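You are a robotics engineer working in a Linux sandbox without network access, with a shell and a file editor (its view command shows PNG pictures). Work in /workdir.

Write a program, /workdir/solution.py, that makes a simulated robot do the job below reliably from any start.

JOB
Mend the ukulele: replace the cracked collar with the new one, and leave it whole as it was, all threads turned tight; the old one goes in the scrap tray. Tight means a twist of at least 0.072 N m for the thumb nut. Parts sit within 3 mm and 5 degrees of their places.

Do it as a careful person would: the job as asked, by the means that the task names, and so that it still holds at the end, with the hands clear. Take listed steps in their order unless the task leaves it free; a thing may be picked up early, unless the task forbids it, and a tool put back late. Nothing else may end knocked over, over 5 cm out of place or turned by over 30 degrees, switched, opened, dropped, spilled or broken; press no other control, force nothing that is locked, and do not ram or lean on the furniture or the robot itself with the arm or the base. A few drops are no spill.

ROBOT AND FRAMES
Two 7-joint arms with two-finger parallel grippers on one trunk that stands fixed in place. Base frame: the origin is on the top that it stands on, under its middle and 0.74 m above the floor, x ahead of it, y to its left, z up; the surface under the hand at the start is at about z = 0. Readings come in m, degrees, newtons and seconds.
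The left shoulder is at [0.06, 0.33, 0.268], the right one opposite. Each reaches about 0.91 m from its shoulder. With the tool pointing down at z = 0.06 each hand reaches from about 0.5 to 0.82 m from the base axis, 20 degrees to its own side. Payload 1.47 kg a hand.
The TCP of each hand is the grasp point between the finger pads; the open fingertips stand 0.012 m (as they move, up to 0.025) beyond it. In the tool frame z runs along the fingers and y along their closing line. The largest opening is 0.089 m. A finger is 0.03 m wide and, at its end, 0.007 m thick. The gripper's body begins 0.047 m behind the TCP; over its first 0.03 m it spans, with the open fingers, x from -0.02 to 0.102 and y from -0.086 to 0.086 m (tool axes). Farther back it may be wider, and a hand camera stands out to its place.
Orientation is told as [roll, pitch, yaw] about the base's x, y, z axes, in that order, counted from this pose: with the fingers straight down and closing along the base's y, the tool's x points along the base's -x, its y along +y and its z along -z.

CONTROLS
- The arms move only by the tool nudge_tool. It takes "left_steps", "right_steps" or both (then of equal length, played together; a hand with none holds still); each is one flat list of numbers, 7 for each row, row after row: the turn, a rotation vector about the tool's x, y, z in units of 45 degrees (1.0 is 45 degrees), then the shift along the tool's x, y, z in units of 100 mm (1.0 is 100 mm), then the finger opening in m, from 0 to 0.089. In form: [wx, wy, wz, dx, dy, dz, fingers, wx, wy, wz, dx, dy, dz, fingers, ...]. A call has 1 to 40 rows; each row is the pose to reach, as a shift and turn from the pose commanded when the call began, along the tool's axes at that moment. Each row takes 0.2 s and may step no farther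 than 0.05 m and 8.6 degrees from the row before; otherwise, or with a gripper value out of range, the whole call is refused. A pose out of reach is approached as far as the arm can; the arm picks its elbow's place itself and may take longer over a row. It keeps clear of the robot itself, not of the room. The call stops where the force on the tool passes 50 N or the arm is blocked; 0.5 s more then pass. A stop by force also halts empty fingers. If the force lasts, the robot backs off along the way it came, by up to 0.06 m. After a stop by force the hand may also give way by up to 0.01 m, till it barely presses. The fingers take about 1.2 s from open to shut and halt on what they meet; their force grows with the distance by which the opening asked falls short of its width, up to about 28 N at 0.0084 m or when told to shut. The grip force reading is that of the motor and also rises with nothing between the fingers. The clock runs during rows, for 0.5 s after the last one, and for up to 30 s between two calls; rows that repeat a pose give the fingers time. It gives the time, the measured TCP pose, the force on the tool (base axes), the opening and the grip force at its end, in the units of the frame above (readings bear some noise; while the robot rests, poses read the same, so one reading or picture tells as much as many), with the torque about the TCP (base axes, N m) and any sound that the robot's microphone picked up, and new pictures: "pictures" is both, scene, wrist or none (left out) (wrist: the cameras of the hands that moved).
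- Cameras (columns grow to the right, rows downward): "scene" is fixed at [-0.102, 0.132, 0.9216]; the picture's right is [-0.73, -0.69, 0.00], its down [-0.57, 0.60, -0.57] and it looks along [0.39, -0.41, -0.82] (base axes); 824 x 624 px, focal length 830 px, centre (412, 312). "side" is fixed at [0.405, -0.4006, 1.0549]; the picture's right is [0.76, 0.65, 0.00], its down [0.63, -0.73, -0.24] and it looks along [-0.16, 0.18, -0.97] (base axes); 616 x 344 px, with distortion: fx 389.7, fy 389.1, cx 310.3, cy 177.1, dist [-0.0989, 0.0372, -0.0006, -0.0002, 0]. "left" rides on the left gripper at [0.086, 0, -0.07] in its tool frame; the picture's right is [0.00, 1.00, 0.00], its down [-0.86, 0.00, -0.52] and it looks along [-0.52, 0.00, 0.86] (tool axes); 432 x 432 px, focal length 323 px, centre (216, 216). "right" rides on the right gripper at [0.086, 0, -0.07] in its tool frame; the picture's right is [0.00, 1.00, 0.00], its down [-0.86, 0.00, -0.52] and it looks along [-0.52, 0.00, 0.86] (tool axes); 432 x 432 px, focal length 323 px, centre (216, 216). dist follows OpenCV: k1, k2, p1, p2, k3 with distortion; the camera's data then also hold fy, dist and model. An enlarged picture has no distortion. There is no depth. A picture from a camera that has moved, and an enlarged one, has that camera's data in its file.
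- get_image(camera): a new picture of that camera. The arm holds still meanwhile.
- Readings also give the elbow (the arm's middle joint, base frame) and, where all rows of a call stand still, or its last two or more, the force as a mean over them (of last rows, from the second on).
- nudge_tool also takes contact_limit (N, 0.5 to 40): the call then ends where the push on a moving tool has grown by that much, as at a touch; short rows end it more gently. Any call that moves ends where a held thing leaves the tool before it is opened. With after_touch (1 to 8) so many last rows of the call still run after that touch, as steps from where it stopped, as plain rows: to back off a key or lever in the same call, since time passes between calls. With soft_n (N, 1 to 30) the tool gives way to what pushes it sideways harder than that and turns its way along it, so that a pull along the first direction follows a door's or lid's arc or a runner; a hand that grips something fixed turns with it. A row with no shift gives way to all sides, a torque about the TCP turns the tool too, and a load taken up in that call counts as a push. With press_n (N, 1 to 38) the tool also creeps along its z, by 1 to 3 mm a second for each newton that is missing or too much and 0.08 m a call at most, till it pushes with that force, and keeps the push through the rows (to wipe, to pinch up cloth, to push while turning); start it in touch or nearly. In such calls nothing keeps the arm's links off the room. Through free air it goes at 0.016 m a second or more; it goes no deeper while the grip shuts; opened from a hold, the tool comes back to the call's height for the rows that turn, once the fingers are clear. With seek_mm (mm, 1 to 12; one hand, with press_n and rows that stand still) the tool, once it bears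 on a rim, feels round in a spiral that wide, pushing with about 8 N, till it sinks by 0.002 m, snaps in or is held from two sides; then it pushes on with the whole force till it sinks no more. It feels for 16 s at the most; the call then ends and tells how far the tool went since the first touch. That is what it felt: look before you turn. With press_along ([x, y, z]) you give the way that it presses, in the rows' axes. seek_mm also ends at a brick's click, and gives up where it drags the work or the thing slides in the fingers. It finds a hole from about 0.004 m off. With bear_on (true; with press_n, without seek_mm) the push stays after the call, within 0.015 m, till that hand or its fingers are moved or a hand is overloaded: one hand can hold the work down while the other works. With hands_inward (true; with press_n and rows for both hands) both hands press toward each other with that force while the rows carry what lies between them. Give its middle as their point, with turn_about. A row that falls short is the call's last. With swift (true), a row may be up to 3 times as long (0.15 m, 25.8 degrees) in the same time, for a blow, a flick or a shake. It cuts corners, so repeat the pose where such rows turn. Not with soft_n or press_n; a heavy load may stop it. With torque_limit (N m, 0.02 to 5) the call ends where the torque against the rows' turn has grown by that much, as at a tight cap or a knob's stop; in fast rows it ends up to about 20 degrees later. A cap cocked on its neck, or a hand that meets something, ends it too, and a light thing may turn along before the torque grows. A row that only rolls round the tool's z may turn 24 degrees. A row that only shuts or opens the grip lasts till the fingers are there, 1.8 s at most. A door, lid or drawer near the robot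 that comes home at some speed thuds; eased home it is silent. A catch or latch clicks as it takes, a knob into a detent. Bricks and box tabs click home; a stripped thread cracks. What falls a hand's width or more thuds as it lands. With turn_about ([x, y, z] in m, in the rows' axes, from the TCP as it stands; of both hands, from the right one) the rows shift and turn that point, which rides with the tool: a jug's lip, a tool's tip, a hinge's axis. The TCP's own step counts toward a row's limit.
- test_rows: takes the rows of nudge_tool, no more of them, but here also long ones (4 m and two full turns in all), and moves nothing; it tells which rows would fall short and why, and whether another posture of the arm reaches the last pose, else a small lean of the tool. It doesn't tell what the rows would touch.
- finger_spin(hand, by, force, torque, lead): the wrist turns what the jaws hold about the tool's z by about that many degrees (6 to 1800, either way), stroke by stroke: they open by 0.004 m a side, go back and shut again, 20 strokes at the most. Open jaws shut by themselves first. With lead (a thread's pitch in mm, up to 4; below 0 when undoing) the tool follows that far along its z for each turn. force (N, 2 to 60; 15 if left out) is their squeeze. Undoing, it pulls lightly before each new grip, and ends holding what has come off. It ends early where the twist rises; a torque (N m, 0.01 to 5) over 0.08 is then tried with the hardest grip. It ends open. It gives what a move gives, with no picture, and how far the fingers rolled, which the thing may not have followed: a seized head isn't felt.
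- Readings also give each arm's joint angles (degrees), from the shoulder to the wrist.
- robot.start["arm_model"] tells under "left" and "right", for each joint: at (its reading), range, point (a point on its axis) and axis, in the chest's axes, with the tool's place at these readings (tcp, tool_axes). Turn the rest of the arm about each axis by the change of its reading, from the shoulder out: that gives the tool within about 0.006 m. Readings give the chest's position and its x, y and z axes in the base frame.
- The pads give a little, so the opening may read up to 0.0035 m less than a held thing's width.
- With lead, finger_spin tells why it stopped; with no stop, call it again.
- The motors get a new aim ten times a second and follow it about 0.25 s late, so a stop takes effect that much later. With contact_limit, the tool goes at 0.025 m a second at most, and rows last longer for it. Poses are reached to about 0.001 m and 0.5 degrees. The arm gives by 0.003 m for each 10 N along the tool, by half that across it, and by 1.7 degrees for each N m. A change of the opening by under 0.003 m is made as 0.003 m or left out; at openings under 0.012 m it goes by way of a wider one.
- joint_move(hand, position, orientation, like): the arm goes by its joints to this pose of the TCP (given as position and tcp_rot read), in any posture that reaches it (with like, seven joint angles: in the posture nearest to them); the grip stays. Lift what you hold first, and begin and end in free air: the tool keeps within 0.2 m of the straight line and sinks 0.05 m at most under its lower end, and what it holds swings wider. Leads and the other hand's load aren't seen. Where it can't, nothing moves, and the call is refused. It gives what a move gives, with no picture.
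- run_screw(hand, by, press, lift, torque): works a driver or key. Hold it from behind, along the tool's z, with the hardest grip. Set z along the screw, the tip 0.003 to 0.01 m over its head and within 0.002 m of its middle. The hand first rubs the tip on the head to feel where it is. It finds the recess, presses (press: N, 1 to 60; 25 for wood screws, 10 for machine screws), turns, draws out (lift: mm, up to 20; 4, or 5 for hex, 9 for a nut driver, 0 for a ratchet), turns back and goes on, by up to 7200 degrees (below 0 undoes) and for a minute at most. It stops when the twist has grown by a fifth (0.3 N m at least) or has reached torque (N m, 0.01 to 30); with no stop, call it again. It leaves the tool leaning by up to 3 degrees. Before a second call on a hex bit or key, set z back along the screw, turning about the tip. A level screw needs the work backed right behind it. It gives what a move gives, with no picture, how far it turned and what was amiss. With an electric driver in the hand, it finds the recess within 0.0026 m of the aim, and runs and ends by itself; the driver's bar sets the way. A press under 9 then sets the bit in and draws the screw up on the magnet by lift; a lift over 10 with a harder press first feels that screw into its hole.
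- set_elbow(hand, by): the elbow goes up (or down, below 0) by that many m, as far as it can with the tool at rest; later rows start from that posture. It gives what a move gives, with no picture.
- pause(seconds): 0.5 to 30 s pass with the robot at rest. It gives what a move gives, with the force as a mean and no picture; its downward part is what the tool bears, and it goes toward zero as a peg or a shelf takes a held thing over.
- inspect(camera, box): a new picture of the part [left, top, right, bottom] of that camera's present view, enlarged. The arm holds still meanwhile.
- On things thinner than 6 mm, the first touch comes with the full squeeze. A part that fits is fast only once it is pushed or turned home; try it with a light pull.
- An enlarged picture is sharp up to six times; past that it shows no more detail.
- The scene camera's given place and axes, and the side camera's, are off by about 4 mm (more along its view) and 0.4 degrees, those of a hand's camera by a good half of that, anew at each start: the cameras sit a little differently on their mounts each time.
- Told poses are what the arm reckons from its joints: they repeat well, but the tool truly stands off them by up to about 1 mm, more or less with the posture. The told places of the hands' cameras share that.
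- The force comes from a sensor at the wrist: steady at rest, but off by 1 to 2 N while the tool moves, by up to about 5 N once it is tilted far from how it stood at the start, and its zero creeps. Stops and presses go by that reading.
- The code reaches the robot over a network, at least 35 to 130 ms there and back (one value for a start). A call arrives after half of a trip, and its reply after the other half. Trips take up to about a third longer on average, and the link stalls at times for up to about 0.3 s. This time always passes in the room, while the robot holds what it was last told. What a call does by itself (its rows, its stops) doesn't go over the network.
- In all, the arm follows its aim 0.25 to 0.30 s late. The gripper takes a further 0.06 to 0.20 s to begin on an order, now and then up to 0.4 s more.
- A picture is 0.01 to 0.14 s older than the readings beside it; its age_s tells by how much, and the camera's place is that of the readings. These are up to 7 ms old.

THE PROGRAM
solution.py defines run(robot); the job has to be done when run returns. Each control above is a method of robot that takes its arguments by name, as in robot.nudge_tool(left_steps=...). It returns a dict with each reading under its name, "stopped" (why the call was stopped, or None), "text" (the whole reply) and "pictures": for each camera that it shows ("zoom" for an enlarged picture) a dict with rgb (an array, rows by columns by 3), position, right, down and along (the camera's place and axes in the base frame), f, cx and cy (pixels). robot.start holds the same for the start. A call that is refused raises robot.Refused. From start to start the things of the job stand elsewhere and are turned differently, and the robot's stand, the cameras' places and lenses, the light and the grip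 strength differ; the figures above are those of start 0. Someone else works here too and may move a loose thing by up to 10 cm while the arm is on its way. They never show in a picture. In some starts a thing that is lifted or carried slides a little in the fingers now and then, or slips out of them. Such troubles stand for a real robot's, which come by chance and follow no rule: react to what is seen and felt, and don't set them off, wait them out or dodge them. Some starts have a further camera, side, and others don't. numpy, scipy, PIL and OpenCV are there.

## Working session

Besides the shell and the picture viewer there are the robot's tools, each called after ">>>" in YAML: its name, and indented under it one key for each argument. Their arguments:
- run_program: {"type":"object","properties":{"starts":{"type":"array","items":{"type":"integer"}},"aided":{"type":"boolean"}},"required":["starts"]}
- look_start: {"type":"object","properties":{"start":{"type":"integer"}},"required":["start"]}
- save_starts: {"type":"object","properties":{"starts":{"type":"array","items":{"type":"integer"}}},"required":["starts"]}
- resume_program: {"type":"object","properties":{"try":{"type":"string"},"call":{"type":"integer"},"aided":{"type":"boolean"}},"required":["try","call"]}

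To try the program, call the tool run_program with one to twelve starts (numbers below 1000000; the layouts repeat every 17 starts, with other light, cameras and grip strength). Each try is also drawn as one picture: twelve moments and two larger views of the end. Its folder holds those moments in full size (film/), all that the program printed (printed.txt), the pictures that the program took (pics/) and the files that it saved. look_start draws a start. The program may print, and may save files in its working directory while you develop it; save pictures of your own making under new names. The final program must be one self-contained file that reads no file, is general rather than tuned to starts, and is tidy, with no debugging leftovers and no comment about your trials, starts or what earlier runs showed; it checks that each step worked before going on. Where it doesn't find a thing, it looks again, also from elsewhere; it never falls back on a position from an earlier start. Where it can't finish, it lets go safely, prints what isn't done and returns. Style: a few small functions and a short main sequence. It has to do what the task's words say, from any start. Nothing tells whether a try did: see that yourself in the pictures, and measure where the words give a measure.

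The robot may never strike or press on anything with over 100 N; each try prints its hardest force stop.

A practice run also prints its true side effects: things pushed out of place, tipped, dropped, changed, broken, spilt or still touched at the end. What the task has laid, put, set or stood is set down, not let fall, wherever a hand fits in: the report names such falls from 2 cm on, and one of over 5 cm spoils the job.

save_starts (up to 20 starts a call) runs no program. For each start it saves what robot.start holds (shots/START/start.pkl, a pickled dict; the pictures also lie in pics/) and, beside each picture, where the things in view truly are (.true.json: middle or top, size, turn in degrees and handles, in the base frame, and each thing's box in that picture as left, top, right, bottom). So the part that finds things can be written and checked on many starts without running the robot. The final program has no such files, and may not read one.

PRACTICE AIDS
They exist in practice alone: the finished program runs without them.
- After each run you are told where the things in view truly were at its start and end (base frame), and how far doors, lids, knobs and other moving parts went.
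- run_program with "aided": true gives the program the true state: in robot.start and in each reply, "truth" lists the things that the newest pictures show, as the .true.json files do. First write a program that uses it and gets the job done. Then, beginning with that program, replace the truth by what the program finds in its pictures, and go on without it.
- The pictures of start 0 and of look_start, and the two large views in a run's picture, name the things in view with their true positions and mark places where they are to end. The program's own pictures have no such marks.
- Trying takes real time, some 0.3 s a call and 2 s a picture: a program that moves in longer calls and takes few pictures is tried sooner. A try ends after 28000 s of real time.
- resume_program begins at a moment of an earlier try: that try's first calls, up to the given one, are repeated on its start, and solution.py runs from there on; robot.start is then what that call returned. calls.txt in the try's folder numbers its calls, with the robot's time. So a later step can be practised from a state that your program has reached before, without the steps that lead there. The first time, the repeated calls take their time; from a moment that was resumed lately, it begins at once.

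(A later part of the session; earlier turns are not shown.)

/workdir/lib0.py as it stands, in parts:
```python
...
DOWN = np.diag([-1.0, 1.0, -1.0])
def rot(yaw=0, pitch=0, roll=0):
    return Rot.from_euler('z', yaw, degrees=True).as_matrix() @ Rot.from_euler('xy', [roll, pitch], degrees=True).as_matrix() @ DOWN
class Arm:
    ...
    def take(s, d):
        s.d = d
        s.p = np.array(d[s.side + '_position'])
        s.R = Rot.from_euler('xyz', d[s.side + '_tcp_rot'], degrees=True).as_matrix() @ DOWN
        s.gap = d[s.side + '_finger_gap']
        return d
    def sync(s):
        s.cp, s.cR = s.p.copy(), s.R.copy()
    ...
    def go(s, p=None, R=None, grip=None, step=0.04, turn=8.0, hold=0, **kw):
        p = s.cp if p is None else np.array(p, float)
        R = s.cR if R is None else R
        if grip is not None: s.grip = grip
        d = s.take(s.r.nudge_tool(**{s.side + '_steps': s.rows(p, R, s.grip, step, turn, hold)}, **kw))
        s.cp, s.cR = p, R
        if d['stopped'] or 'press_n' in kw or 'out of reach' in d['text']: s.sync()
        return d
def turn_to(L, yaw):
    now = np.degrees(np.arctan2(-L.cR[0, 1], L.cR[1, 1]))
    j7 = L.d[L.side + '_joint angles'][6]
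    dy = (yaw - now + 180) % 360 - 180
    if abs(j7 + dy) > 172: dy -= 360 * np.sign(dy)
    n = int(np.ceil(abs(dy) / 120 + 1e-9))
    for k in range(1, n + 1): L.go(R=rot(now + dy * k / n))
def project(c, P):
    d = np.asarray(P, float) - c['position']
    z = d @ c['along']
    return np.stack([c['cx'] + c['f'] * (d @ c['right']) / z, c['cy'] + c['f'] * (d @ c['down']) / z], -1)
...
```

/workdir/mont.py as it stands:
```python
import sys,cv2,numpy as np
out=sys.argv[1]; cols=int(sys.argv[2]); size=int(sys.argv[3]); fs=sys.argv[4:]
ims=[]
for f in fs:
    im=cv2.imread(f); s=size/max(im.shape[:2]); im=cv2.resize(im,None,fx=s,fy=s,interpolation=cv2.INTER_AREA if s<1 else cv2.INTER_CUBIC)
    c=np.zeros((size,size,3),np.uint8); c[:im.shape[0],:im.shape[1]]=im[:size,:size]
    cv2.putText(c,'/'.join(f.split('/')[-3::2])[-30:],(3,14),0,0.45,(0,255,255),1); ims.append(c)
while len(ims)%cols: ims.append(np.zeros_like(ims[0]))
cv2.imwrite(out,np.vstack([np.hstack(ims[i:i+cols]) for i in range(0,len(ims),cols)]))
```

>>> run_program:
  starts: [0,12]
  aided: true

```text
start 0: the program ran to its end; ended at 60 s after 64 calls; force stops 0; side effects: none; picture: runs/015_start0/film.png
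truly, at the start (base frame, m): collar middle [0.323, 0.044, 0.009], turned -112.0 degrees; peg button middle [0.294, -0.171, 0.06], turned -90.0 degrees; collar middle [0.336, -0.171, 0.047], turned -90.0 degrees; peg button middle [0.336, -0.171, 0.06], turned -90.0 degrees; collar middle [0.294, -0.12, 0.047], turned -90.0 degrees; peg button middle [0.294, -0.12, 0.06], turned -90.0 degrees; collar middle [0.336, -0.12, 0.047], turned -90.0 degrees; peg button middle [0.336, -0.12, 0.06], turned -90.0 degrees; thumb nut middle [0.294, -0.171, 0.073], turned -90.0 degrees; thumb nut middle [0.336, -0.171, 0.073], turned -90.0 degrees; thumb nut middle [0.294, -0.12, 0.073], turned -90.0 degrees; thumb nut middle [0.336, -0.12, 0.073], turned -90.0 degrees; cracked collar middle [0.294, -0.171, 0.047], turned -90.0 degrees; koa scrap top [0.094, -0.136, 0.004], turned -75.0 degrees; leaflet middle [0.593, -0.091, 0.133], turned -75.0 degrees; blue tray middle [0.323, 0.044, 0.005], turned -112.0 degrees
truly, at the end (base frame, m): collar middle [0.323, 0.044, 0.009], turned -112.0 degrees; peg button middle [0.294, -0.171, 0.06], turned -90.0 degrees; collar middle [0.336, -0.171, 0.047], turned -90.0 degrees; peg button middle [0.336, -0.171, 0.06], turned -90.0 degrees; collar middle [0.294, -0.12, 0.047], turned -90.0 degrees; peg button middle [0.294, -0.12, 0.06], turned -90.0 degrees; collar middle [0.336, -0.12, 0.047], turned -90.0 degrees; peg button middle [0.336, -0.12, 0.06], turned -90.0 degrees; thumb nut middle [0.294, -0.171, 0.073], turned -90.0 degrees; thumb nut middle [0.336, -0.171, 0.073], turned -90.0 degrees; thumb nut middle [0.294, -0.12, 0.073], turned -90.0 degrees; thumb nut middle [0.336, -0.12, 0.073], turned -90.0 degrees; cracked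 collar middle [0.294, -0.171, 0.047], turned -90.0 degrees; koa scrap top [0.094, -0.136, 0.004], turned -75.0 degrees; scrap tray middle [0.094, -0.136, 0.01], turned -75.0 degrees; blue tray middle [0.323, 0.044, 0.005], turned -112.0 degrees
[-61.7, -26.6, 12.1, 116.7, 5.7, 89.5, 83.9] [0.0291, -0.25, 0.553] 2.0
[40.8, 10.9, 5.1, 88.2, 21.3, 102.4, -133.3] None
scrap -30 ok
scrap 0 ok
scrap 45 ok
scrap 90 ok
scrap 135 ok
scrap 180 ok
collar -30 ok
collar 0 ok
collar 45 ok
collar 90 ok
collar 135 ok
collar 180 ok
peg -30 ok
peg 0 ok
peg 45 ok
peg 90 ok
peg 135 ok
peg 180 ok
[[0.4, -0.4, -0.2], [0.3, -0.5, -0.4], [0.6, -0.1, -0.5], [0.6, -0.4, -0.3], [0.6, -0.4, -0.2], [0.3, -0.4, -0.2], [-0.0, -0.4, -0.2], [-0.3, -0.4, -0.2], [0.8, -0.4, -0.2], [1.0, -0.4, -0.1], [-0.0, -0.4, -0.3], [0.3, -0.4, -0.4], [0.6, -0.4, -0.4], [0.3, 0.3, 0.4]]
[[0.6, -0.1, -0.3], [0.5, -0.2, -0.4], [0.7, -0.4, -0.3], [0.6, -0.4, -0.5], [0.6, -0.5, -0.5], [0.3, -0.5, -0.5], [-0.0, -0.5, -0.5], [-0.3, -0.5, -0.5], [0.8, -0.4, -0.3], [1.1, -0.4, -0.3], [-0.0, -0.3, -0.3], [0.4, -0.3, -0.3], [0.6, -0.3, -0.3], [0.5, 0.2, -0.2]]
[[0.3, -0.1, 0.0], [0.2, 0.0, -0.2], [0.3, -0.3, -0.3], [0.4, -0.5, -0.3], [0.4, -0.5, -0.3], [0.1, -0.5, -0.3], [-0.2, -0.5, -0.3], [-0.0, 0.2, -0.3], [-0.3, 0.2, -0.3], [-0.0, 0.2, -0.3], [0.3, 0.2, -0.3], [0.6, 0.2, -0.3], [0.3, -0.6, -0.5], [0.2, -0.1, -0.4]]

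start 12: the program ran to its end; ended at 9 s after 22 calls; force stops 0; side effects: none; picture: runs/015_start12/film.png
truly, at the start (base frame, m): collar middle [0.059, -0.14, 0.009], turned -67.0 degrees; peg button middle [0.258, -0.196, 0.06], turned -45.0 degrees; collar middle [0.288, -0.166, 0.047], turned -45.0 degrees; peg button middle [0.288, -0.166, 0.06], turned -45.0 degrees; collar middle [0.222, -0.16, 0.047], turned -45.0 degrees; peg button middle [0.222, -0.16, 0.06], turned -45.0 degrees; collar middle [0.252, -0.13, 0.047], turned -45.0 degrees; peg button middle [0.252, -0.13, 0.06], turned -45.0 degrees; thumb nut middle [0.258, -0.196, 0.073], turned -45.0 degrees; thumb nut middle [0.288, -0.166, 0.073], turned -45.0 degrees; thumb nut middle [0.222, -0.16, 0.073], turned -45.0 degrees; thumb nut middle [0.252, -0.13, 0.073], turned -45.0 degrees; cracked collar middle [0.258, -0.196, 0.047], turned -45.0 degrees; koa scrap top [0.191, -0.019, 0.004], turned 31.0 degrees; leaflet middle [0.473, 0.055, 0.133], turned -45.0 degrees; scrap tray middle [0.191, -0.019, 0.01], turned 31.0 degrees
truly, at the end (base frame, m): collar middle [0.059, -0.14, 0.009], turned -67.0 degrees; peg button middle [0.258, -0.196, 0.06], turned -45.0 degrees; collar middle [0.288, -0.166, 0.047], turned -45.0 degrees; peg button middle [0.288, -0.166, 0.06], turned -45.0 degrees; collar middle [0.222, -0.16, 0.047], turned -45.0 degrees; peg button middle [0.222, -0.16, 0.06], turned -45.0 degrees; collar middle [0.252, -0.13, 0.047], turned -45.0 degrees; peg button middle [0.252, -0.13, 0.06], turned -45.0 degrees; thumb nut middle [0.258, -0.196, 0.073], turned -45.0 degrees; thumb nut middle [0.288, -0.166, 0.073], turned -45.0 degrees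; thumb nut middle [0.222, -0.16, 0.073], turned -45.0 degrees; thumb nut middle [0.252, -0.13, 0.073], turned -45.0 degrees; cracked collar middle [0.258, -0.196, 0.047], turned -45.0 degrees; koa scrap top [0.191, -0.019, 0.004], turned 31.0 degrees; scrap tray middle [0.191, -0.019, 0.01], turned 31.0 degrees; blue tray middle [0.059, -0.14, 0.005], turned -67.0 degrees
[-52.3, -26.2, 5.4, 116.9, 2.4, 88.9, 87.3] [0.0129, -0.2619, 0.5542] 2.1
[42.9, 11.0, 2.8, 87.9, 21.6, 102.8, -133.6] None
scrap -30 ok
scrap 0 ok
scrap 45 ok
scrap 90 ok
scrap 135 ok
scrap 180 ok
collar -30 ok
collar 0 ok
collar 45 ok
collar 90 ok
collar 135 ok
collar 180 ok
peg -30 ok
peg 0 ok
peg 45 ok
peg 90 ok
peg 135 ok
peg 180 ok
```

```bash
cd /workdir; ls runs/015_start0/pics | tr '\n' ' '; python3 mont.py view/m.png 2 800 $(ls runs/015_start*/pics/*left.png | grep -v 000_)
```

```text
000_left.json 000_left.png 000_right.json 000_right.png 000_scene.json 000_scene.png 000_side.json 000_side.png 002_left.json 002_left.png 002_scene.json 002_scene.png 
```

View /workdir/view/m.png

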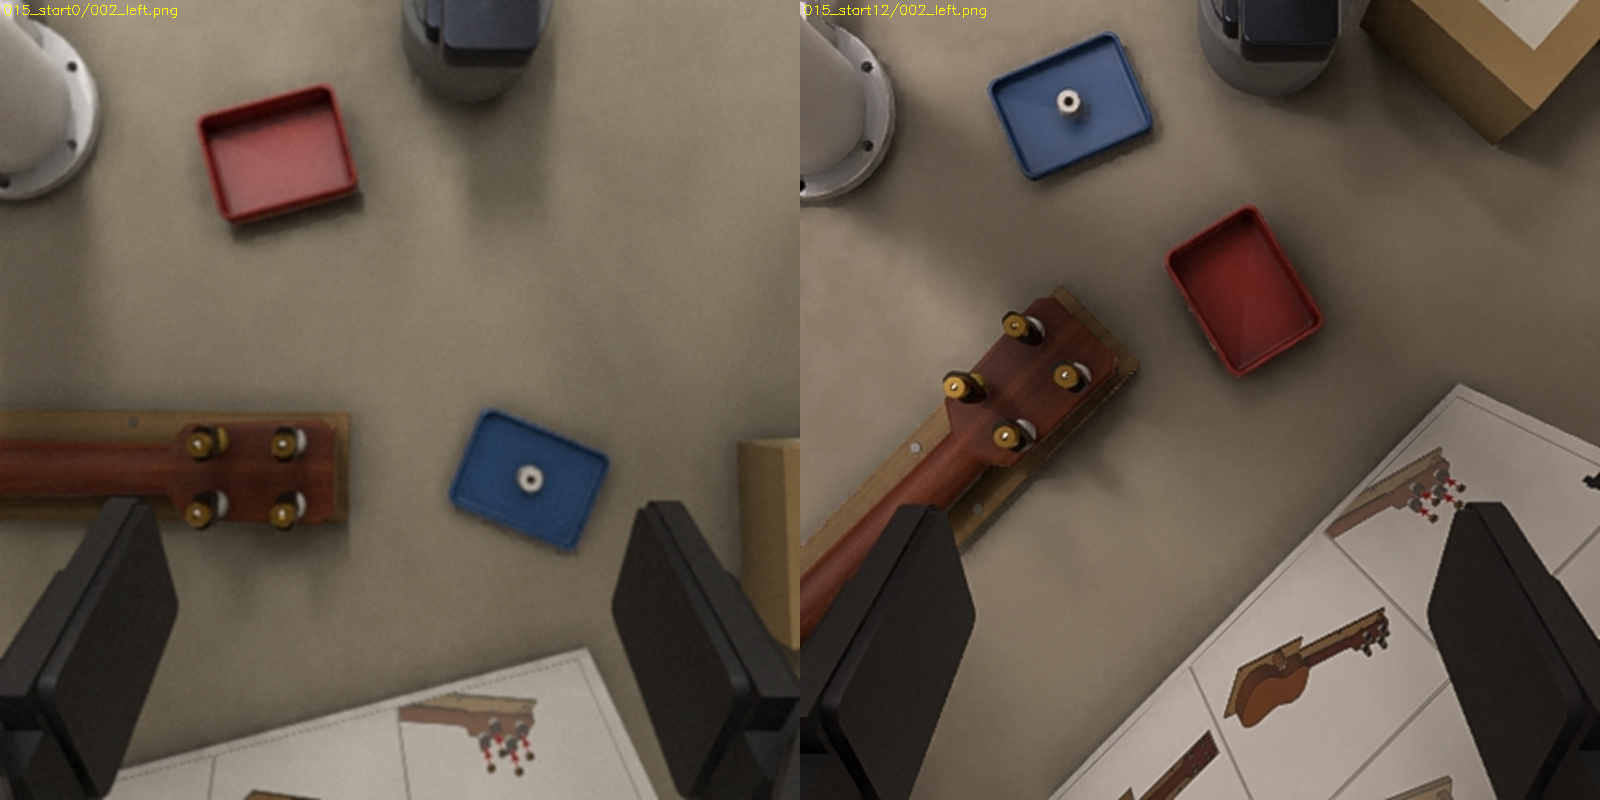

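```bash
cd /workdir; cat > ex12.py <<'E'
import pickle
LOG = open('log.txt', 'w'); SHOTS = []
def log(*a): print(*a, file=LOG, flush=True)
TIP = 0.0255
def snap(robot, L, tag, P=None, half=0.02):
    c0 = robot.start['pictures']['left']
    R0 = Rot.from_euler('xyz', robot.start['left_tcp_rot'], degrees=True).as_matrix() @ DOWN
    M = L.R @ R0.T
    c = dict(c0, position=L.p + M @ (c0['position'] - robot.start['left_position']), right=M @ c0['right'], down=M @ c0['down'], along=M @ c0['along'])
    if P is None: box = [0, 0, 432, 432]
    else:
        u, v = project(c, P); h = max(36, half * c['f'] / ((np.array(P) - c['position']) @ c['along']))
        u, v = np.clip([u, v], h, 432 - h)
        box = [int(u - h), int(v - h), int(u + h), int(v + h)]
    d = robot.inspect(camera='left', box=box) if P is not None else robot.get_image(camera='left')
    pic = d['pictures']['zoom' if P is not None else 'left']
    SHOTS.append(dict(tag=tag, pic=pic, p=L.p.copy(), R=L.R.copy(), truth=d.get('truth'), P=P, gap=L.gap))
    return d
def near(d, name, p):
    q = sorted([t for t in d['truth'] if t['name'] == name], key=lambda t: np.linalg.norm(np.array(t['centre']) - p))
    return q[0] if q else None
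def run(robot):
    try: job(robot)
    finally: pickle.dump(SHOTS, open('shots.pkl', 'wb'))
def job(robot):
    L = Arm(robot, 'left')
    robot.joint_move(hand='right', position=[0.32, -0.71, 0.35], orientation=[0, 0, 35], like=[-55, 0, 0, 115, 0, 85, 90])
    L.go([0.3, -0.05, 0.33], rot(0, 31), grip=0.089); d = snap(robot, L, 'survey')
    T = {t['name']: t for t in d['truth']}
    c = np.array(T['cracked collar']['centre']); yaw = T['cracked collar']['yaw'] + 90; R = rot(yaw)
    nuts = np.array([t['centre'] for t in d['truth'] if t['name'] == 'thumb nut']); mid = nuts.mean(0)
    new = np.array([t for t in d['truth'] if t['name'] == 'collar' and t['centre'][2] < 0.02][0]['centre']); scrap = np.array(T['koa scrap']['top'])
    u = -R[:, 1]
    free = [np.array([x, y, 0]) for x in np.arange(0.15, 0.38, 0.01) for y in np.arange(-0.25, 0.12, 0.01)]
    def ok(p):
        r = p - mid; a = r @ u
        return np.linalg.norm((p - new)[:2]) > 0.1 and np.linalg.norm((p - scrap)[:2]) > 0.1 and (abs(r @ R[:, 0]) > 0.085 or a < -0.11) and np.linalg.norm(p[:2] - [0.06, -0.33]) > 0.2
    free = sorted(filter(ok, free), key=lambda p: np.linalg.norm(p - c)); s1 = free[0]; s2 = [p for p in free if np.linalg.norm(p - s1) > 0.05][0]
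    L.go([mid[0], mid[1], 0.16], R)
    for y in (0, 90, 180):
        turn_to(L, yaw + y); L.go(np.array([mid[0], mid[1], 0.135]) - 0.01 * L.cR[:, 0], hold=1); snap(robot, L, f'head{y}', mid, 0.05)
    for y in (180, 90, 0):
        L.go([c[0], c[1], 0.115], grip=0.04); turn_to(L, yaw + y); L.go(hold=1); snap(robot, L, f'nut{y}', [c[0], c[1], 0.075], 0.018)
    L.go([c[0], c[1], 0.0965], grip=0.028, step=0.005, hold=1)
    for k in range(5):
        d = L.take(robot.finger_spin(hand='left', by=-1800, lead=-0.7, force=30)); L.sync(); log('undo', d['fingers rolled'], d['stopped'], L.p, d['left_tcp_rot'], L.gap)
        if d['stopped']: break
    L.grip = 0
    def inhand(tag, name):
        P = L.p + L.R[:, 2] * 0.018
        d = snap(robot, L, tag + ' ' + name, P, 0.022); t = near(d, name, P)
        log('  hand', tag, name, t and (np.round(L.R.T @ (t['centre'] - L.p) * 1000, 1), round(t['yaw'] - L.d['left_tcp_rot'][2]) % 360, t['tilt']), L.gap, L.d['left_grip_force'], L.d['stopped'])
        if L.gap < 0.005: snap(robot, L, 'lost'); L.go([0.3, -0.05, 0.33], rot(0, 31), grip=0.089); snap(robot, L, 'lostsurvey'); raise SystemExit
    def mv(*a, **k):
        d = L.go(*a, **k)
        if d['stopped'] and 'contact_limit' not in k: log('STOP', d['stopped'], L.p)
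        if 'sound' in d['text']: log([l for l in d['text'].split('\n') if 'sound' in l])
        return d
    def lay(name, p, z):
        inhand('gripped', name)
        mv([*L.cp[:2], 0.125], step=0.01); turn_to(L, yaw); inhand('lifted', name)
        mv([*p[:2], 0.125], R); mv([*p[:2], z + 0.045]); inhand('carried', name)
        d = mv([*p[:2], z + 0.02], step=0.002, contact_limit=2); log('laid', L.p, d['stopped'][:40])
        mv(grip=L.gap + 0.012, hold=2); mv([*p[:2], 0.125], R)
    lay('thumb nut', s1, 0)
    for name, z, p, zz in (('peg button', 0.052, s2, 0), ('cracked collar', 0.042, scrap, 0.004)):
        mv([c[0], c[1], 0.125], R, grip=0.034); snap(robot, L, 'peg ' + name, [c[0], c[1], 0.06], 0.025)
        mv([c[0], c[1], z + TIP + 0.002], step=0.01, hold=1); mv(grip=0, hold=3)
        lay(name, p, zz)
    for name, p, z, seat in (('collar', new, 0.004, 0.042), ('peg button', s2, 0, 0.052), ('thumb nut', s1, 0, 0.0735)):
        p = np.array([p[0], p[1], z + 0.005])
        for k in range(4):
            mv([*p[:2], 0.125], R, grip=0.04); d = snap(robot, L, 'far ' + name)
            mv([*p[:2], 0.06]); robot.pause(seconds=0.5); d = snap(robot, L, 'near ' + name, p, 0.025)
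            t = near(robot.get_image(camera='left'), name, p)
            if t is None or t['centre'][2] > 0.02 or np.linalg.norm(t['centre'][:2] - p[:2]) > 0.01:
                mv([*p[:2], 0.125]); mv([0.3, -0.05, 0.33], rot(0, 31), grip=0.089); t = near(snap(robot, L, 'resurvey'), name, p); log('MOVED', name, p, t)
                mv([0.3, -0.05, 0.2], R); p = np.array(t['centre']); continue
            break
        p = np.array(t['centre'])
        mv([*p[:2], z + TIP + 0.002], rot(yaw if name != 'peg button' else t['yaw'] + 90), step=0.01, hold=1); mv(grip=0, hold=3); inhand('gripped', name)
        mv([*p[:2], 0.125]); inhand('lifted', name)
        mv([c[0], c[1], 0.125], R); mv([c[0], c[1], 0.112], hold=1); inhand('carried', name)
        d = mv([c[0], c[1], seat + TIP - 0.003], step=0.002, contact_limit=4); log('insert', name, round((L.p[2] - TIP - seat) * 1000, 1), d['left_force'])
        inhand('seated', name)
        if name != 'thumb nut': mv(grip=0.03, hold=2); mv([c[0], c[1], 0.125], R)
    for k in range(5):
        d = L.take(robot.finger_spin(hand='left', by=1800, lead=0.7, force=20, torque=0.115)); L.sync(); log('tighten', d['fingers rolled'], d['stopped'], L.p, d['left_tcp_rot'], L.gap)
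        if d['stopped']: break
    L.grip = 0.03; mv([c[0], c[1], 0.125]); turn_to(L, yaw); d = snap(robot, L, 'end', [c[0], c[1], 0.06], 0.025)
    log('END', [near(d, n, c) for n in ('collar', 'peg button', 'thumb nut')], L.d['time_s'])
E
cat lib0.py ex12.py > solution.py
```

```text
(no output)
```

>>> run_program:
  starts: [0,1,2,3,5,6,8,12]
  aided: true

```text
start 0: the program ran to its end; ended at 246 s after 69 calls; force stops 0; side effects: none; picture: runs/016_start0/film.png
truly, at the start (base frame, m): collar middle [0.323, 0.044, 0.009], turned -112.0 degrees; peg button middle [0.294, -0.171, 0.06], turned -90.0 degrees; collar middle [0.336, -0.171, 0.047], turned -90.0 degrees; peg button middle [0.336, -0.171, 0.06], turned -90.0 degrees; collar middle [0.294, -0.12, 0.047], turned -90.0 degrees; peg button middle [0.294, -0.12, 0.06], turned -90.0 degrees; collar middle [0.336, -0.12, 0.047], turned -90.0 degrees; peg button middle [0.336, -0.12, 0.06], turned -90.0 degrees; thumb nut middle [0.294, -0.171, 0.073], turned -90.0 degrees; thumb nut middle [0.336, -0.171, 0.073], turned -90.0 degrees; thumb nut middle [0.294, -0.12, 0.073], turned -90.0 degrees; thumb nut middle [0.336, -0.12, 0.073], turned -90.0 degrees; cracked collar middle [0.294, -0.171, 0.047], turned -90.0 degrees; koa scrap top [0.094, -0.136, 0.004], turned -75.0 degrees; leaflet middle [0.593, -0.091, 0.133], turned -75.0 degrees; blue tray middle [0.323, 0.044, 0.005], turned -112.0 degrees
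truly, at the end (base frame, m): collar middle [0.323, 0.044, 0.009], turned -112.0 degrees; peg button middle [0.22, -0.12, 0.009], turned -90.0 degrees; collar middle [0.336, -0.171, 0.047], turned -90.0 degrees; peg button middle [0.336, -0.171, 0.06], turned -90.0 degrees; collar middle [0.294, -0.12, 0.047], turned -90.0 degrees; peg button middle [0.294, -0.12, 0.06], turned -90.0 degrees; collar middle [0.336, -0.12, 0.047], turned -90.0 degrees; peg button middle [0.336, -0.12, 0.06], turned -90.0 degrees; thumb nut middle [0.22, -0.17, 0.005], turned 85.0 degrees; thumb nut middle [0.336, -0.171, 0.073], turned -90.0 degrees; thumb nut middle [0.294, -0.12, 0.073], turned -90.0 degrees; thumb nut middle [0.336, -0.12, 0.073], turned -90.0 degrees; cracked collar middle [0.243, -0.152, 0.005], turned -42.0 degrees; koa scrap top [0.094, -0.136, 0.004], turned -75.0 degrees; wax tin middle [0.355, -0.755, 0.017], turned -102.0 degrees; blue tray middle [0.323, 0.044, 0.005], turned -112.0 degrees

start 1: the program ran to its end; ended at 463 s after 127 calls; force stops 0; side effects: none; picture: runs/016_start1/film.png
truly, at the start (base frame, m): collar middle [0.181, 0.025, 0.009], turned -107.0 degrees; peg button middle [0.244, -0.121, 0.06], turned -90.0 degrees; collar middle [0.286, -0.121, 0.047], turned -90.0 degrees; peg button middle [0.286, -0.121, 0.06], turned -90.0 degrees; collar middle [0.244, -0.07, 0.047], turned -90.0 degrees; peg button middle [0.244, -0.07, 0.06], turned -90.0 degrees; collar middle [0.286, -0.07, 0.047], turned -90.0 degrees; peg button middle [0.286, -0.07, 0.06], turned -90.0 degrees; thumb nut middle [0.244, -0.121, 0.073], turned -90.0 degrees; thumb nut middle [0.286, -0.121, 0.073], turned -90.0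 degrees; thumb nut middle [0.244, -0.07, 0.073], turned -90.0 degrees; thumb nut middle [0.286, -0.07, 0.073], turned -90.0 degrees; cracked collar middle [0.244, -0.121, 0.047], turned -90.0 degrees; koa scrap top [0.338, 0.062, 0.004], turned -94.0 degrees; leaflet middle [0.55, -0.109, 0.133], turned -107.0 degrees; scrap tray middle [0.338, 0.062, 0.01], turned -94.0 degrees
truly, at the end (base frame, m): collar middle [0.245, -0.121, 0.047], turned -107.0 degrees; peg button middle [0.244, -0.121, 0.06], turned -90.0 degrees; collar middle [0.286, -0.121, 0.047], turned -90.0 degrees; peg button middle [0.286, -0.121, 0.06], turned -90.0 degrees; collar middle [0.244, -0.07, 0.047], turned -90.0 degrees; peg button middle [0.244, -0.07, 0.06], turned -90.0 degrees; collar middle [0.286, -0.07, 0.047], turned -90.0 degrees; peg button middle [0.286, -0.07, 0.06], turned -90.0 degrees; thumb nut middle [0.244, -0.121, 0.073], turned 63.0 degrees; thumb nut middle [0.286, -0.121, 0.073], turned -90.0 degrees; thumb nut middle [0.244, -0.07, 0.073], turned -90.0 degrees; thumb nut middle [0.286, -0.07, 0.073], turned -90.0 degrees; cracked collar middle [0.338, 0.062, 0.009], turned -90.0 degrees; koa scrap top [0.338, 0.062, 0.004], turned -94.0 degrees; blue tray middle [0.181, 0.025, 0.005], turned -107.0 degrees; scrap tray middle [0.338, 0.062, 0.01], turned -94.0 degrees

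start 2: the program ran to its end; ended at 261 s after 81 calls; force stops 0; side effects: none; picture: runs/016_start2/film.png
truly, at the start (base frame, m): collar middle [0.133, -0.217, 0.009], turned -64.0 degrees; peg button middle [0.258, -0.196, 0.06], turned -45.0 degrees; collar middle [0.288, -0.166, 0.047], turned -45.0 degrees; peg button middle [0.288, -0.166, 0.06], turned -45.0 degrees; collar middle [0.222, -0.16, 0.047], turned -45.0 degrees; peg button middle [0.222, -0.16, 0.06], turned -45.0 degrees; collar middle [0.252, -0.13, 0.047], turned -45.0 degrees; peg button middle [0.252, -0.13, 0.06], turned -45.0 degrees; thumb nut middle [0.258, -0.196, 0.073], turned -45.0 degrees; thumb nut middle [0.288, -0.166, 0.073], turned -45.0 degrees; thumb nut middle [0.222, -0.16, 0.073], turned -45.0 degrees; thumb nut middle [0.252, -0.13, 0.073], turned -45.0 degrees; cracked collar middle [0.258, -0.196, 0.047], turned -45.0 degrees; koa scrap top [0.182, -0.029, 0.004], turned 62.0 degrees; leaflet middle [0.536, -0.045, 0.133], turned -35.0 degrees; scrap tray middle [0.182, -0.029, 0.01], turned 62.0 degrees
truly, at the end (base frame, m): collar middle [0.133, -0.217, 0.009], turned -64.0 degrees; peg button middle [0.3, -0.08, 0.009], turned -45.0 degrees; collar middle [0.288, -0.166, 0.047], turned -45.0 degrees; peg button middle [0.288, -0.166, 0.06], turned -45.0 degrees; collar middle [0.222, -0.16, 0.047], turned -45.0 degrees; peg button middle [0.222, -0.16, 0.06], turned -45.0 degrees; collar middle [0.252, -0.13, 0.047], turned -45.0 degrees; peg button middle [0.252, -0.13, 0.06], turned -45.0 degrees; thumb nut middle [0.34, -0.12, 0.005], turned 130.0 degrees; thumb nut middle [0.288, -0.166, 0.073], turned -45.0 degrees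; thumb nut middle [0.222, -0.16, 0.073], turned -45.0 degrees; thumb nut middle [0.252, -0.13, 0.073], turned -45.0 degrees; cracked collar middle [0.182, -0.029, 0.009], turned -45.0 degrees; koa scrap top [0.182, -0.029, 0.004], turned 62.0 degrees; leaflet middle [0.536, -0.045, 0.133], turned -35.0 degrees; scrap tray middle [0.182, -0.029, 0.01], turned 62.0 degrees

start 3: the program ran to its end; ended at 473 s after 137 calls; force stops 0; side effects: none; picture: runs/016_start3/film.png
truly, at the start (base frame, m): collar middle [0.21, 0.028, 0.009], turned -80.0 degrees; peg button middle [0.294, -0.171, 0.06], turned -90.0 degrees; collar middle [0.336, -0.171, 0.047], turned -90.0 degrees; peg button middle [0.336, -0.171, 0.06], turned -90.0 degrees; collar middle [0.294, -0.12, 0.047], turned -90.0 degrees; peg button middle [0.294, -0.12, 0.06], turned -90.0 degrees; collar middle [0.336, -0.12, 0.047], turned -90.0 degrees; peg button middle [0.336, -0.12, 0.06], turned -90.0 degrees; thumb nut middle [0.294, -0.171, 0.073], turned -90.0 degrees; thumb nut middle [0.336, -0.171, 0.073], turned -90.0 degrees; thumb nut middle [0.294, -0.12, 0.073], turned -90.0 degrees; thumb nut middle [0.336, -0.12, 0.073], turned -90.0 degrees; cracked collar middle [0.294, -0.171, 0.047], turned -90.0 degrees; koa scrap top [0.444, -0.035, 0.004], turned 153.0 degrees; scrap tray middle [0.444, -0.035, 0.01], turned 153.0 degrees; leaflet middle [0.659, -0.167, 0.133], turned -89.0 degrees
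truly, at the end (base frame, m): collar middle [0.294, -0.171, 0.047], turned -171.0 degrees; peg button middle [0.294, -0.171, 0.06], turned -99.0 degrees; collar middle [0.336, -0.171, 0.047], turned -90.0 degrees; peg button middle [0.336, -0.171, 0.06], turned -90.0 degrees; collar middle [0.294, -0.12, 0.047], turned -90.0 degrees; peg button middle [0.294, -0.12, 0.06], turned -90.0 degrees; collar middle [0.336, -0.12, 0.047], turned -90.0 degrees; peg button middle [0.336, -0.12, 0.06], turned -90.0 degrees; thumb nut middle [0.294, -0.171, 0.073], turned 34.0 degrees; thumb nut middle [0.336, -0.171, 0.073], turned -90.0 degrees; thumb nut middle [0.294, -0.12, 0.073], turned -90.0 degrees; thumb nut middle [0.336, -0.12, 0.073], turned -90.0 degrees; cracked collar middle [0.444, -0.034, 0.009], turned -90.0 degrees; koa scrap top [0.444, -0.035, 0.004], turned 153.0 degrees; scrap tray middle [0.444, -0.035, 0.01], turned 153.0 degrees; blue tray middle [0.21, 0.028, 0.005], turned -80.0 degrees

start 5: the program ran to its end; ended at 459 s after 127 calls; force stops 0; side effects: none; picture: runs/016_start5/film.png
truly, at the start (base frame, m): collar middle [0.22, -0.056, 0.009], turned -128.0 degrees; peg button middle [0.294, -0.171, 0.06], turned -90.0 degrees; collar middle [0.336, -0.171, 0.047], turned -90.0 degrees; peg button middle [0.336, -0.171, 0.06], turned -90.0 degrees; collar middle [0.294, -0.12, 0.047], turned -90.0 degrees; peg button middle [0.294, -0.12, 0.06], turned -90.0 degrees; collar middle [0.336, -0.12, 0.047], turned -90.0 degrees; peg button middle [0.336, -0.12, 0.06], turned -90.0 degrees; thumb nut middle [0.294, -0.171, 0.073], turned -90.0 degrees; thumb nut middle [0.336, -0.171, 0.073], turned -90.0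 degrees; thumb nut middle [0.294, -0.12, 0.073], turned -90.0 degrees; thumb nut middle [0.336, -0.12, 0.073], turned -90.0 degrees; cracked collar middle [0.294, -0.171, 0.047], turned -90.0 degrees; koa scrap top [0.424, -0.058, 0.004], turned 91.0 degrees; scrap tray middle [0.424, -0.058, 0.01], turned 91.0 degrees; leaflet middle [0.607, -0.222, 0.133], turned -96.0 degrees
truly, at the end (base frame, m): collar middle [0.294, -0.171, 0.047], turned -128.0 degrees; peg button middle [0.294, -0.171, 0.06], turned -90.0 degrees; collar middle [0.336, -0.171, 0.047], turned -90.0 degrees; peg button middle [0.336, -0.171, 0.06], turned -90.0 degrees; collar middle [0.294, -0.12, 0.047], turned -90.0 degrees; peg button middle [0.294, -0.12, 0.06], turned -90.0 degrees; collar middle [0.336, -0.12, 0.047], turned -90.0 degrees; peg button middle [0.336, -0.12, 0.06], turned -90.0 degrees; thumb nut middle [0.294, -0.171, 0.073], turned 72.0 degrees; thumb nut middle [0.336, -0.171, 0.073], turned -90.0 degrees; thumb nut middle [0.294, -0.12, 0.073], turned -90.0 degrees; thumb nut middle [0.336, -0.12, 0.073], turned -90.0 degrees; cracked collar middle [0.424, -0.058, 0.009], turned -90.0 degrees; koa scrap top [0.424, -0.059, 0.004], turned 91.0 degrees; blue tray middle [0.22, -0.056, 0.005], turned -128.0 degrees; scrap tray middle [0.424, -0.059, 0.01], turned 91.0 degrees

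start 6: the program ran to its end; ended at 474 s after 127 calls; force stops 0; side effects: none; picture: runs/016_start6/film.png
truly, at the start (base frame, m): collar middle [0.287, 0.066, 0.009], turned -95.0 degrees; peg button middle [0.194, -0.171, 0.06], turned -90.0 degrees; collar middle [0.236, -0.171, 0.047], turned -90.0 degrees; peg button middle [0.236, -0.171, 0.06], turned -90.0 degrees; collar middle [0.194, -0.12, 0.047], turned -90.0 degrees; peg button middle [0.194, -0.12, 0.06], turned -90.0 degrees; collar middle [0.236, -0.12, 0.047], turned -90.0 degrees; peg button middle [0.236, -0.12, 0.06], turned -90.0 degrees; thumb nut middle [0.194, -0.171, 0.073], turned -90.0 degrees; thumb nut middle [0.236, -0.171, 0.073], turned -90.0 degrees; thumb nut middle [0.194, -0.12, 0.073], turned -90.0 degrees; thumb nut middle [0.236, -0.12, 0.073], turned -90.0 degrees; cracked collar middle [0.194, -0.171, 0.047], turned -90.0 degrees; koa scrap top [0.344, -0.117, 0.004], turned 71.0 degrees; leaflet middle [0.532, -0.248, 0.133], turned -95.0 degrees; scrap tray middle [0.344, -0.117, 0.01], turned 71.0 degrees
truly, at the end (base frame, m): collar middle [0.194, -0.171, 0.047], turned -95.0 degrees; peg button middle [0.194, -0.171, 0.06], turned -90.0 degrees; collar middle [0.236, -0.171, 0.047], turned -90.0 degrees; peg button middle [0.236, -0.171, 0.06], turned -90.0 degrees; collar middle [0.194, -0.12, 0.047], turned -90.0 degrees; peg button middle [0.194, -0.12, 0.06], turned -90.0 degrees; collar middle [0.236, -0.12, 0.047], turned -90.0 degrees; peg button middle [0.236, -0.12, 0.06], turned -90.0 degrees; thumb nut middle [0.194, -0.171, 0.073], turned 68.0 degrees; thumb nut middle [0.236, -0.171, 0.073], turned -90.0 degrees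; thumb nut middle [0.194, -0.12, 0.073], turned -90.0 degrees; thumb nut middle [0.236, -0.12, 0.073], turned -90.0 degrees; cracked collar middle [0.345, -0.118, 0.009], turned -90.0 degrees; koa scrap top [0.344, -0.117, 0.004], turned 71.0 degrees; scrap tray middle [0.344, -0.117, 0.01], turned 71.0 degrees; blue tray middle [0.287, 0.066, 0.005], turned -95.0 degrees

start 8: the program ran to its end; ended at 459 s after 127 calls; force stops 0; side effects: none; picture: runs/016_start8/film.png
truly, at the start (base frame, m): collar middle [0.15, 0.015, 0.009], turned -77.0 degrees; peg button middle [0.244, -0.171, 0.06], turned -90.0 degrees; collar middle [0.286, -0.171, 0.047], turned -90.0 degrees; peg button middle [0.286, -0.171, 0.06], turned -90.0 degrees; collar middle [0.244, -0.12, 0.047], turned -90.0 degrees; peg button middle [0.244, -0.12, 0.06], turned -90.0 degrees; collar middle [0.286, -0.12, 0.047], turned -90.0 degrees; peg button middle [0.286, -0.12, 0.06], turned -90.0 degrees; thumb nut middle [0.244, -0.171, 0.073], turned -90.0 degrees; thumb nut middle [0.286, -0.171, 0.073], turned -90.0 degrees; thumb nut middle [0.244, -0.12, 0.073], turned -90.0 degrees; thumb nut middle [0.286, -0.12, 0.073], turned -90.0 degrees; cracked collar middle [0.244, -0.171, 0.047], turned -90.0 degrees; koa scrap top [0.377, -0.194, 0.004], turned 90.0 degrees; leaflet middle [0.551, -0.207, 0.133], turned -96.0 degrees; scrap tray middle [0.377, -0.194, 0.01], turned 90.0 degrees
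truly, at the end (base frame, m): collar middle [0.244, -0.171, 0.047], turned -116.0 degrees; peg button middle [0.244, -0.171, 0.06], turned -102.0 degrees; collar middle [0.286, -0.171, 0.047], turned -90.0 degrees; peg button middle [0.286, -0.171, 0.06], turned -90.0 degrees; collar middle [0.244, -0.12, 0.047], turned -90.0 degrees; peg button middle [0.244, -0.12, 0.06], turned -90.0 degrees; collar middle [0.286, -0.12, 0.047], turned -90.0 degrees; peg button middle [0.286, -0.12, 0.06], turned -90.0 degrees; thumb nut middle [0.244, -0.171, 0.073], turned 69.0 degrees; thumb nut middle [0.286, -0.171, 0.073], turned -90.0 degrees; thumb nut middle [0.244, -0.12, 0.073], turned -90.0 degrees; thumb nut middle [0.286, -0.12, 0.073], turned -90.0 degrees; cracked collar middle [0.378, -0.194, 0.009], turned -90.0 degrees; koa scrap top [0.377, -0.194, 0.004], turned 90.0 degrees; scrap tray middle [0.377, -0.194, 0.01], turned 90.0 degrees; blue tray middle [0.15, 0.015, 0.005], turned -77.0 degrees

start 12: the program ran to its end; ended at 485 s after 137 calls; force stops 0; side effects: none; picture: runs/016_start12/film.png
truly, at the start (base frame, m): collar middle [0.059, -0.14, 0.009], turned -67.0 degrees; peg button middle [0.258, -0.196, 0.06], turned -45.0 degrees; collar middle [0.288, -0.166, 0.047], turned -45.0 degrees; peg button middle [0.288, -0.166, 0.06], turned -45.0 degrees; collar middle [0.222, -0.16, 0.047], turned -45.0 degrees; peg button middle [0.222, -0.16, 0.06], turned -45.0 degrees; collar middle [0.252, -0.13, 0.047], turned -45.0 degrees; peg button middle [0.252, -0.13, 0.06], turned -45.0 degrees; thumb nut middle [0.258, -0.196, 0.073], turned -45.0 degrees; thumb nut middle [0.288, -0.166, 0.073], turned -45.0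 degrees; thumb nut middle [0.222, -0.16, 0.073], turned -45.0 degrees; thumb nut middle [0.252, -0.13, 0.073], turned -45.0 degrees; cracked collar middle [0.258, -0.196, 0.047], turned -45.0 degrees; koa scrap top [0.191, -0.019, 0.004], turned 31.0 degrees; leaflet middle [0.473, 0.055, 0.133], turned -45.0 degrees; scrap tray middle [0.191, -0.019, 0.01], turned 31.0 degrees
truly, at the end (base frame, m): collar middle [0.258, -0.195, 0.047], turned -68.0 degrees; peg button middle [0.258, -0.196, 0.06], turned -45.0 degrees; collar middle [0.288, -0.166, 0.047], turned -45.0 degrees; peg button middle [0.288, -0.166, 0.06], turned -45.0 degrees; collar middle [0.222, -0.16, 0.047], turned -45.0 degrees; peg button middle [0.222, -0.16, 0.06], turned -45.0 degrees; collar middle [0.252, -0.13, 0.047], turned -45.0 degrees; peg button middle [0.252, -0.13, 0.06], turned -45.0 degrees; thumb nut middle [0.258, -0.196, 0.073], turned 115.0 degrees; thumb nut middle [0.288, -0.166, 0.073], turned -45.0 degrees; thumb nut middle [0.222, -0.16, 0.073], turned -45.0 degrees; thumb nut middle [0.252, -0.13, 0.073], turned -45.0 degrees; cracked collar middle [0.191, -0.019, 0.009], turned -45.0 degrees; koa scrap top [0.191, -0.019, 0.004], turned 31.0 degrees; scrap tray middle [0.191, -0.019, 0.01], turned 31.0 degrees; blue tray middle [0.059, -0.14, 0.005], turned -67.0 degrees
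```

```bash
cd /workdir; ls runs/016_start0 | tr '\n' ' '; for s in 0 2; do echo == $s; tail -5 runs/016_start$s/log.txt | cut -c1-220; done; for s in 1 3 5 6 8 12; do echo == $s; grep -E 'MOVED|STOP|insert|tighten|undo|sound' runs/016_start$s/log.txt | cut -c1-125 | sed 's/the twist at the wrist rose to the torque asked for/TORQUE/; s/it has come off its thread and is still held/OFF/'; grep 'carried' runs/016_start$s/log.txt | sed 's/.*carried //; s/array//; s/None//; s/  */ /g' | tr '\n' ';' ; echo; done
```

```text
calls.txt film film.png log.txt pics printed.txt shots.pkl solution.py == 0
laid [ 0.2202 -0.1201  0.0296] stopped in row 10 (left hand): the force
  hand gripped cracked collar (array([-0.4,  0.2, 21.9]), 270, 0) 0.0177 27.9 None
  hand lifted cracked collar (array([-0.6, -0.3, 22.2]), 270, 0) 0.0177 27.5 None
STOP stopped in row 5 (left hand): the held thing left the tool; the commanded pose is now the measured one [ 0.1608 -0.1474  0.1251]
  hand carried cracked collar (array([-149.5,  -16.6,   43.4]), 318, 0) 0.0 20.3 None
== 2
  hand gripped cracked collar (array([ 0.1,  0.2, 22.2]), 270, 0) 0.0176 27.6 None
  hand lifted cracked collar (array([-0.5,  0.4, 22.8]), 270, 0) 0.0176 27.8 None
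  hand carried cracked collar (array([-0.5,  0.2, 21.8]), 270, 0) 0.0176 28.0 None
laid [ 0.1815 -0.029   0.0314] stopped in row 11 (left hand): the force
  hand gripped collar (array([-71.3, -40.4,  76.7]), 270, 0) 0.0 22.8 None
== 1
undo -990.0 None [ 0.2439 -0.1217  0.0984] [-0.2, -0.4, -90.5] 0.0215
undo -900.0 None [ 0.2436 -0.1209  0.0995] [0.4, -0.4, -90.5] 0.0215
undo -360.0 OFF [ 0.244  -0.1206  0.105 ] [0.8, -0.6, -90.8] 0.0137
insert collar 1.5 [-0.6, -0.5, -0.4]
insert peg button 2.2 [-0.1, -0.7, 0.2]
insert thumb nut 0.9 [-0.2, -0.6, -0.2]
tighten 980.0 None [ 0.2436 -0.1211  0.0991] [0.6, -0.3, -79.7] 0.0215
tighten 900.0 None [ 0.2434 -0.1209  0.0967] [1.0, -0.7, -80.1] 0.0211
tighten 272.0 TORQUE [ 0.2428 -0.1217  0.0968] [-0.5, -0.5, 40.6] 0.0207
thumb nut (([-1. , 0.5, 22.5]), 86, 1) 0.0137 28.0 ;peg button (([-0. , -0.2, 18.6]), 270, 0) 0.0125 28.5 ;cracked collar (([ 0.9, -0.3, 22.9]), 270, 0) 0.0175 27.6 ;collar (([-0.9, 0.3, 21.6]), 253, 0) 0.0168 27.9 ;peg button (([-1. , 0.3, 19.2]), 270, 0) 0.0125 28.3 ;thumb nut (([ 0.4, -0.1, 22.1]), 86, 0) 0.0137 28.2 ;
== 3
undo -1020.0 None [ 0.2951 -0.1711  0.099 ] [-0.6, -0.1, -59.8] 0.0216
undo -900.0 None [ 0.2945 -0.1705  0.1013] [-0.4, -0.2, -59.9] 0.0216
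undo -360.0 OFF [ 0.2949 -0.1704  0.1073] [-0.4, -0.3, -59.8] 0.0132
insert collar 2.2 [-0.2, 0.9, 0.8]
insert peg button 4.2 [-0.4, 0.8, 1.1]
MOVED thumb nut [ 0.22  -0.17   0.005] {'name': 'thumb nut', 'centre': [0.236, -0.106, 0.005], 'size': [0.014, 0.014, 0.009],
insert thumb nut 1.6 [-0.2, -0.2, 0.5]
tighten 970.0 None [ 0.294  -0.1711  0.097 ] [0.3, 0.3, -70.2] 0.02
tighten 900.0 None [ 0.2937 -0.1709  0.0944] [0.5, 0.1, -70.2] 0.02
tighten 313.0 TORQUE [ 0.2936 -0.1709  0.0945] [0.1, -0.4, 10.8] 0.02
thumb nut (([ 0.8, -0.5, 24.3]), 78, 1) 0.0132 28.2 ;peg button (([-0.3, -0.2, 18.8]), 270, 0) 0.0124 28.4 ;cracked collar (([-0.2, 0.4, 22.6]), 270, 0) 0.0176 28.3 ;collar (([ 0.4, -0.4, 23. ]), 281, 0) 0.0172 27.4 ;peg button (([ 0.8, -0.3, 21.4]), 270, 0) 0.0124 27.5 ;thumb nut (([ 0.3, -0.3, 23.4]), 66, 0) 0.0128 28.3 ;
== 5
undo -1020.0 None [ 0.2945 -0.1716  0.0976] [0.0, -0.4, -60.0] 0.0216
undo -900.0 None [ 0.2942 -0.1715  0.0997] [0.6, -0.3, -60.2] 0.0216
undo -360.0 OFF [ 0.2942 -0.1714  0.1055] [0.6, -0.3, -60.0] 0.0137
insert collar 1.7 [-0.1, 0.2, 0.5]
insert peg button 1.3 [0.0, 0.1, 0.7]
insert thumb nut 1.4 [0.2, -0.5, -0.2]
tighten 970.0 None [ 0.294  -0.1712  0.0997] [0.0, -0.5, -70.3] 0.0212
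tighten 1080.0 None [ 0.2943 -0.1696  0.0993] [-0.2, -0.7, -70.3] 0.0209
tighten 100.0 TORQUE [ 0.2938 -0.1708  0.099 ] [-0.6, 0.3, 49.4] 0.0202
thumb nut (([ 0.3, 0.5, 22.6]), 86, 1) 0.0137 27.7 ;peg button (([ 0.2, 0.4, 18.5]), 270, 0) 0.0122 28.0 ;cracked collar (([ 0.2, 0. , 23.1]), 270, 0) 0.0176 27.9 ;collar (([-0.5, 0.1, 22.3]), 232, 0) 0.0176 27.7 ;peg button (([ 0.4, -0.1, 18.1]), 270, 0) 0.0122 27.3 ;thumb nut (([ 0.1, 0.6, 22.8]), 86, 1) 0.0137 27.9 ;
== 6
undo -990.0 None [ 0.1939 -0.1708  0.0985] [0.3, 0.4, -89.8] 0.0217
undo -890.0 None [ 0.1941 -0.1706  0.0993] [-0.5, 0.1, -99.6] 0.0217
undo -360.0 OFF [ 0.1943 -0.1706  0.105 ] [-0.4, -0.2, -99.5] 0.0137
insert collar 1.8 [-0.4, 0.4, 0.8]
insert peg button 2.3 [-0.3, 0.6, 0.8]
insert thumb nut 1.9 [-0.7, 0.6, 0.8]
tighten 990.0 None [ 0.1941 -0.1716  0.1009] [0.4, -0.6, -90.0] 0.0213
tighten 900.0 None [ 0.194  -0.1706  0.1007] [0.7, -0.7, -90.7] 0.0207
tighten 272.0 TORQUE [ 0.1938 -0.1705  0.1004] [-0.9, -0.7, 45.9] 0.0199
thumb nut (([-0.2, 0.3, 22.2]), 85, 1) 0.0137 28.4 ;peg button (([-0.9, -0.9, 18.9]), 270, 0) 0.0123 28.1 ;cracked collar (([-0.4, 0.5, 22.9]), 270, 0) 0.0177 27.8 ;collar (([-1.3, 0.3, 22.3]), 265, 0) 0.0177 28.2 ;peg button (([ 0.7, -0.3, 19.6]), 270, 0) 0.0123 27.4 ;thumb nut (([-0.1, -0. , 23.1]), 84, 0) 0.0137 28.5 ;
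== 8
undo -1020.0 None [ 0.245  -0.1708  0.0995] [-0.6, -0.1, -59.4] 0.0216
undo -900.0 None [ 0.2446 -0.1705  0.101 ] [-0.5, -0.1, -59.3] 0.0216
undo -360.0 OFF [ 0.2452 -0.1707  0.1071] [-0.3, -0.2, -59.0] 0.0135
insert collar 2.6 [-0.5, -0.5, 0.3]
insert peg button 2.1 [-0.4, -0.6, 0.4]
insert thumb nut 1.4 [-0.1, -0.5, 0.5]
tighten 980.0 None [ 0.2448 -0.1705  0.0972] [0.5, -0.5, -80.5] 0.0216
tighten 1080.0 None [ 0.2447 -0.17    0.0941] [0.4, -1.3, -81.5] 0.0213
tighten 99.0 TORQUE [ 0.245  -0.1702  0.0946] [-0.7, 0.2, 46.5] 0.0208
thumb nut (([ 1.1, -0.3, 23.7]), 86, 1) 0.0135 27.6 ;peg button (([ 0.2, 0.4, 19.3]), 270, 0) 0.0124 28.0 ;cracked collar (([ 0.3, -0.1, 22.7]), 270, 0) 0.0175 27.6 ;collar (([-0.4, 0. , 23. ]), 283, 0) 0.0173 27.5 ;peg button (([-0.5, -0.1, 18.9]), 270, 0) 0.0124 28.1 ;thumb nut (([ 1. , 0.1, 22.2]), 86, 0) 0.0135 27.8 ;
== 12
undo -970.0 None [ 0.2583 -0.1959  0.0983] [-0.5, -0.4, -65.3] 0.0215
undo -900.0 None [ 0.258  -0.1953  0.0991] [-0.3, -0.8, -65.4] 0.0215
undo -360.0 OFF [ 0.2581 -0.1957  0.1056] [-0.1, -0.8, -65.5] 0.0135
insert collar 0.9 [0.0, -0.5, 0.1]
insert peg button 1.7 [0.0, 0.6, 0.2]
MOVED thumb nut [ 0.34  -0.12   0.005] {'name': 'thumb nut', 'centre': [0.418, -0.169, 0.005], 'size': [0.014, 0.014, 0.009],
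insert thumb nut 2.2 [0.2, 0.5, 0.1]
tighten 1020.0 None [ 0.258  -0.1953  0.0999] [-0.3, -0.8, -75.2] 0.0211
tighten 1080.0 None [ 0.2587 -0.1965  0.0983] [-1.1, -1.0, -75.4] 0.0208
tighten 54.0 TORQUE [ 0.2581 -0.1953  0.0982] [0.6, 1.0, 92.7] 0.0201
thumb nut (([-0.2, 1. , 22.2]), 85, 1) 0.0135 28.1 ;peg button (([-0.3, 0.3, 19.4]), 268, 0) 0.0129 27.8 ;cracked collar (([ 0.5, 0.3, 22.2]), 270, 0) 0.0175 27.8 ;collar (([ 1.1, -0.3, 20.9]), 248, 0) 0.0165 28.2 ;peg button (([ 0. , -0.5, 18.6]), 270, 0) 0.0125 27.7 ;thumb nut (([ 0.5, -0. , 23.8]), 82, 0) 0.0135 27.9 ;
```

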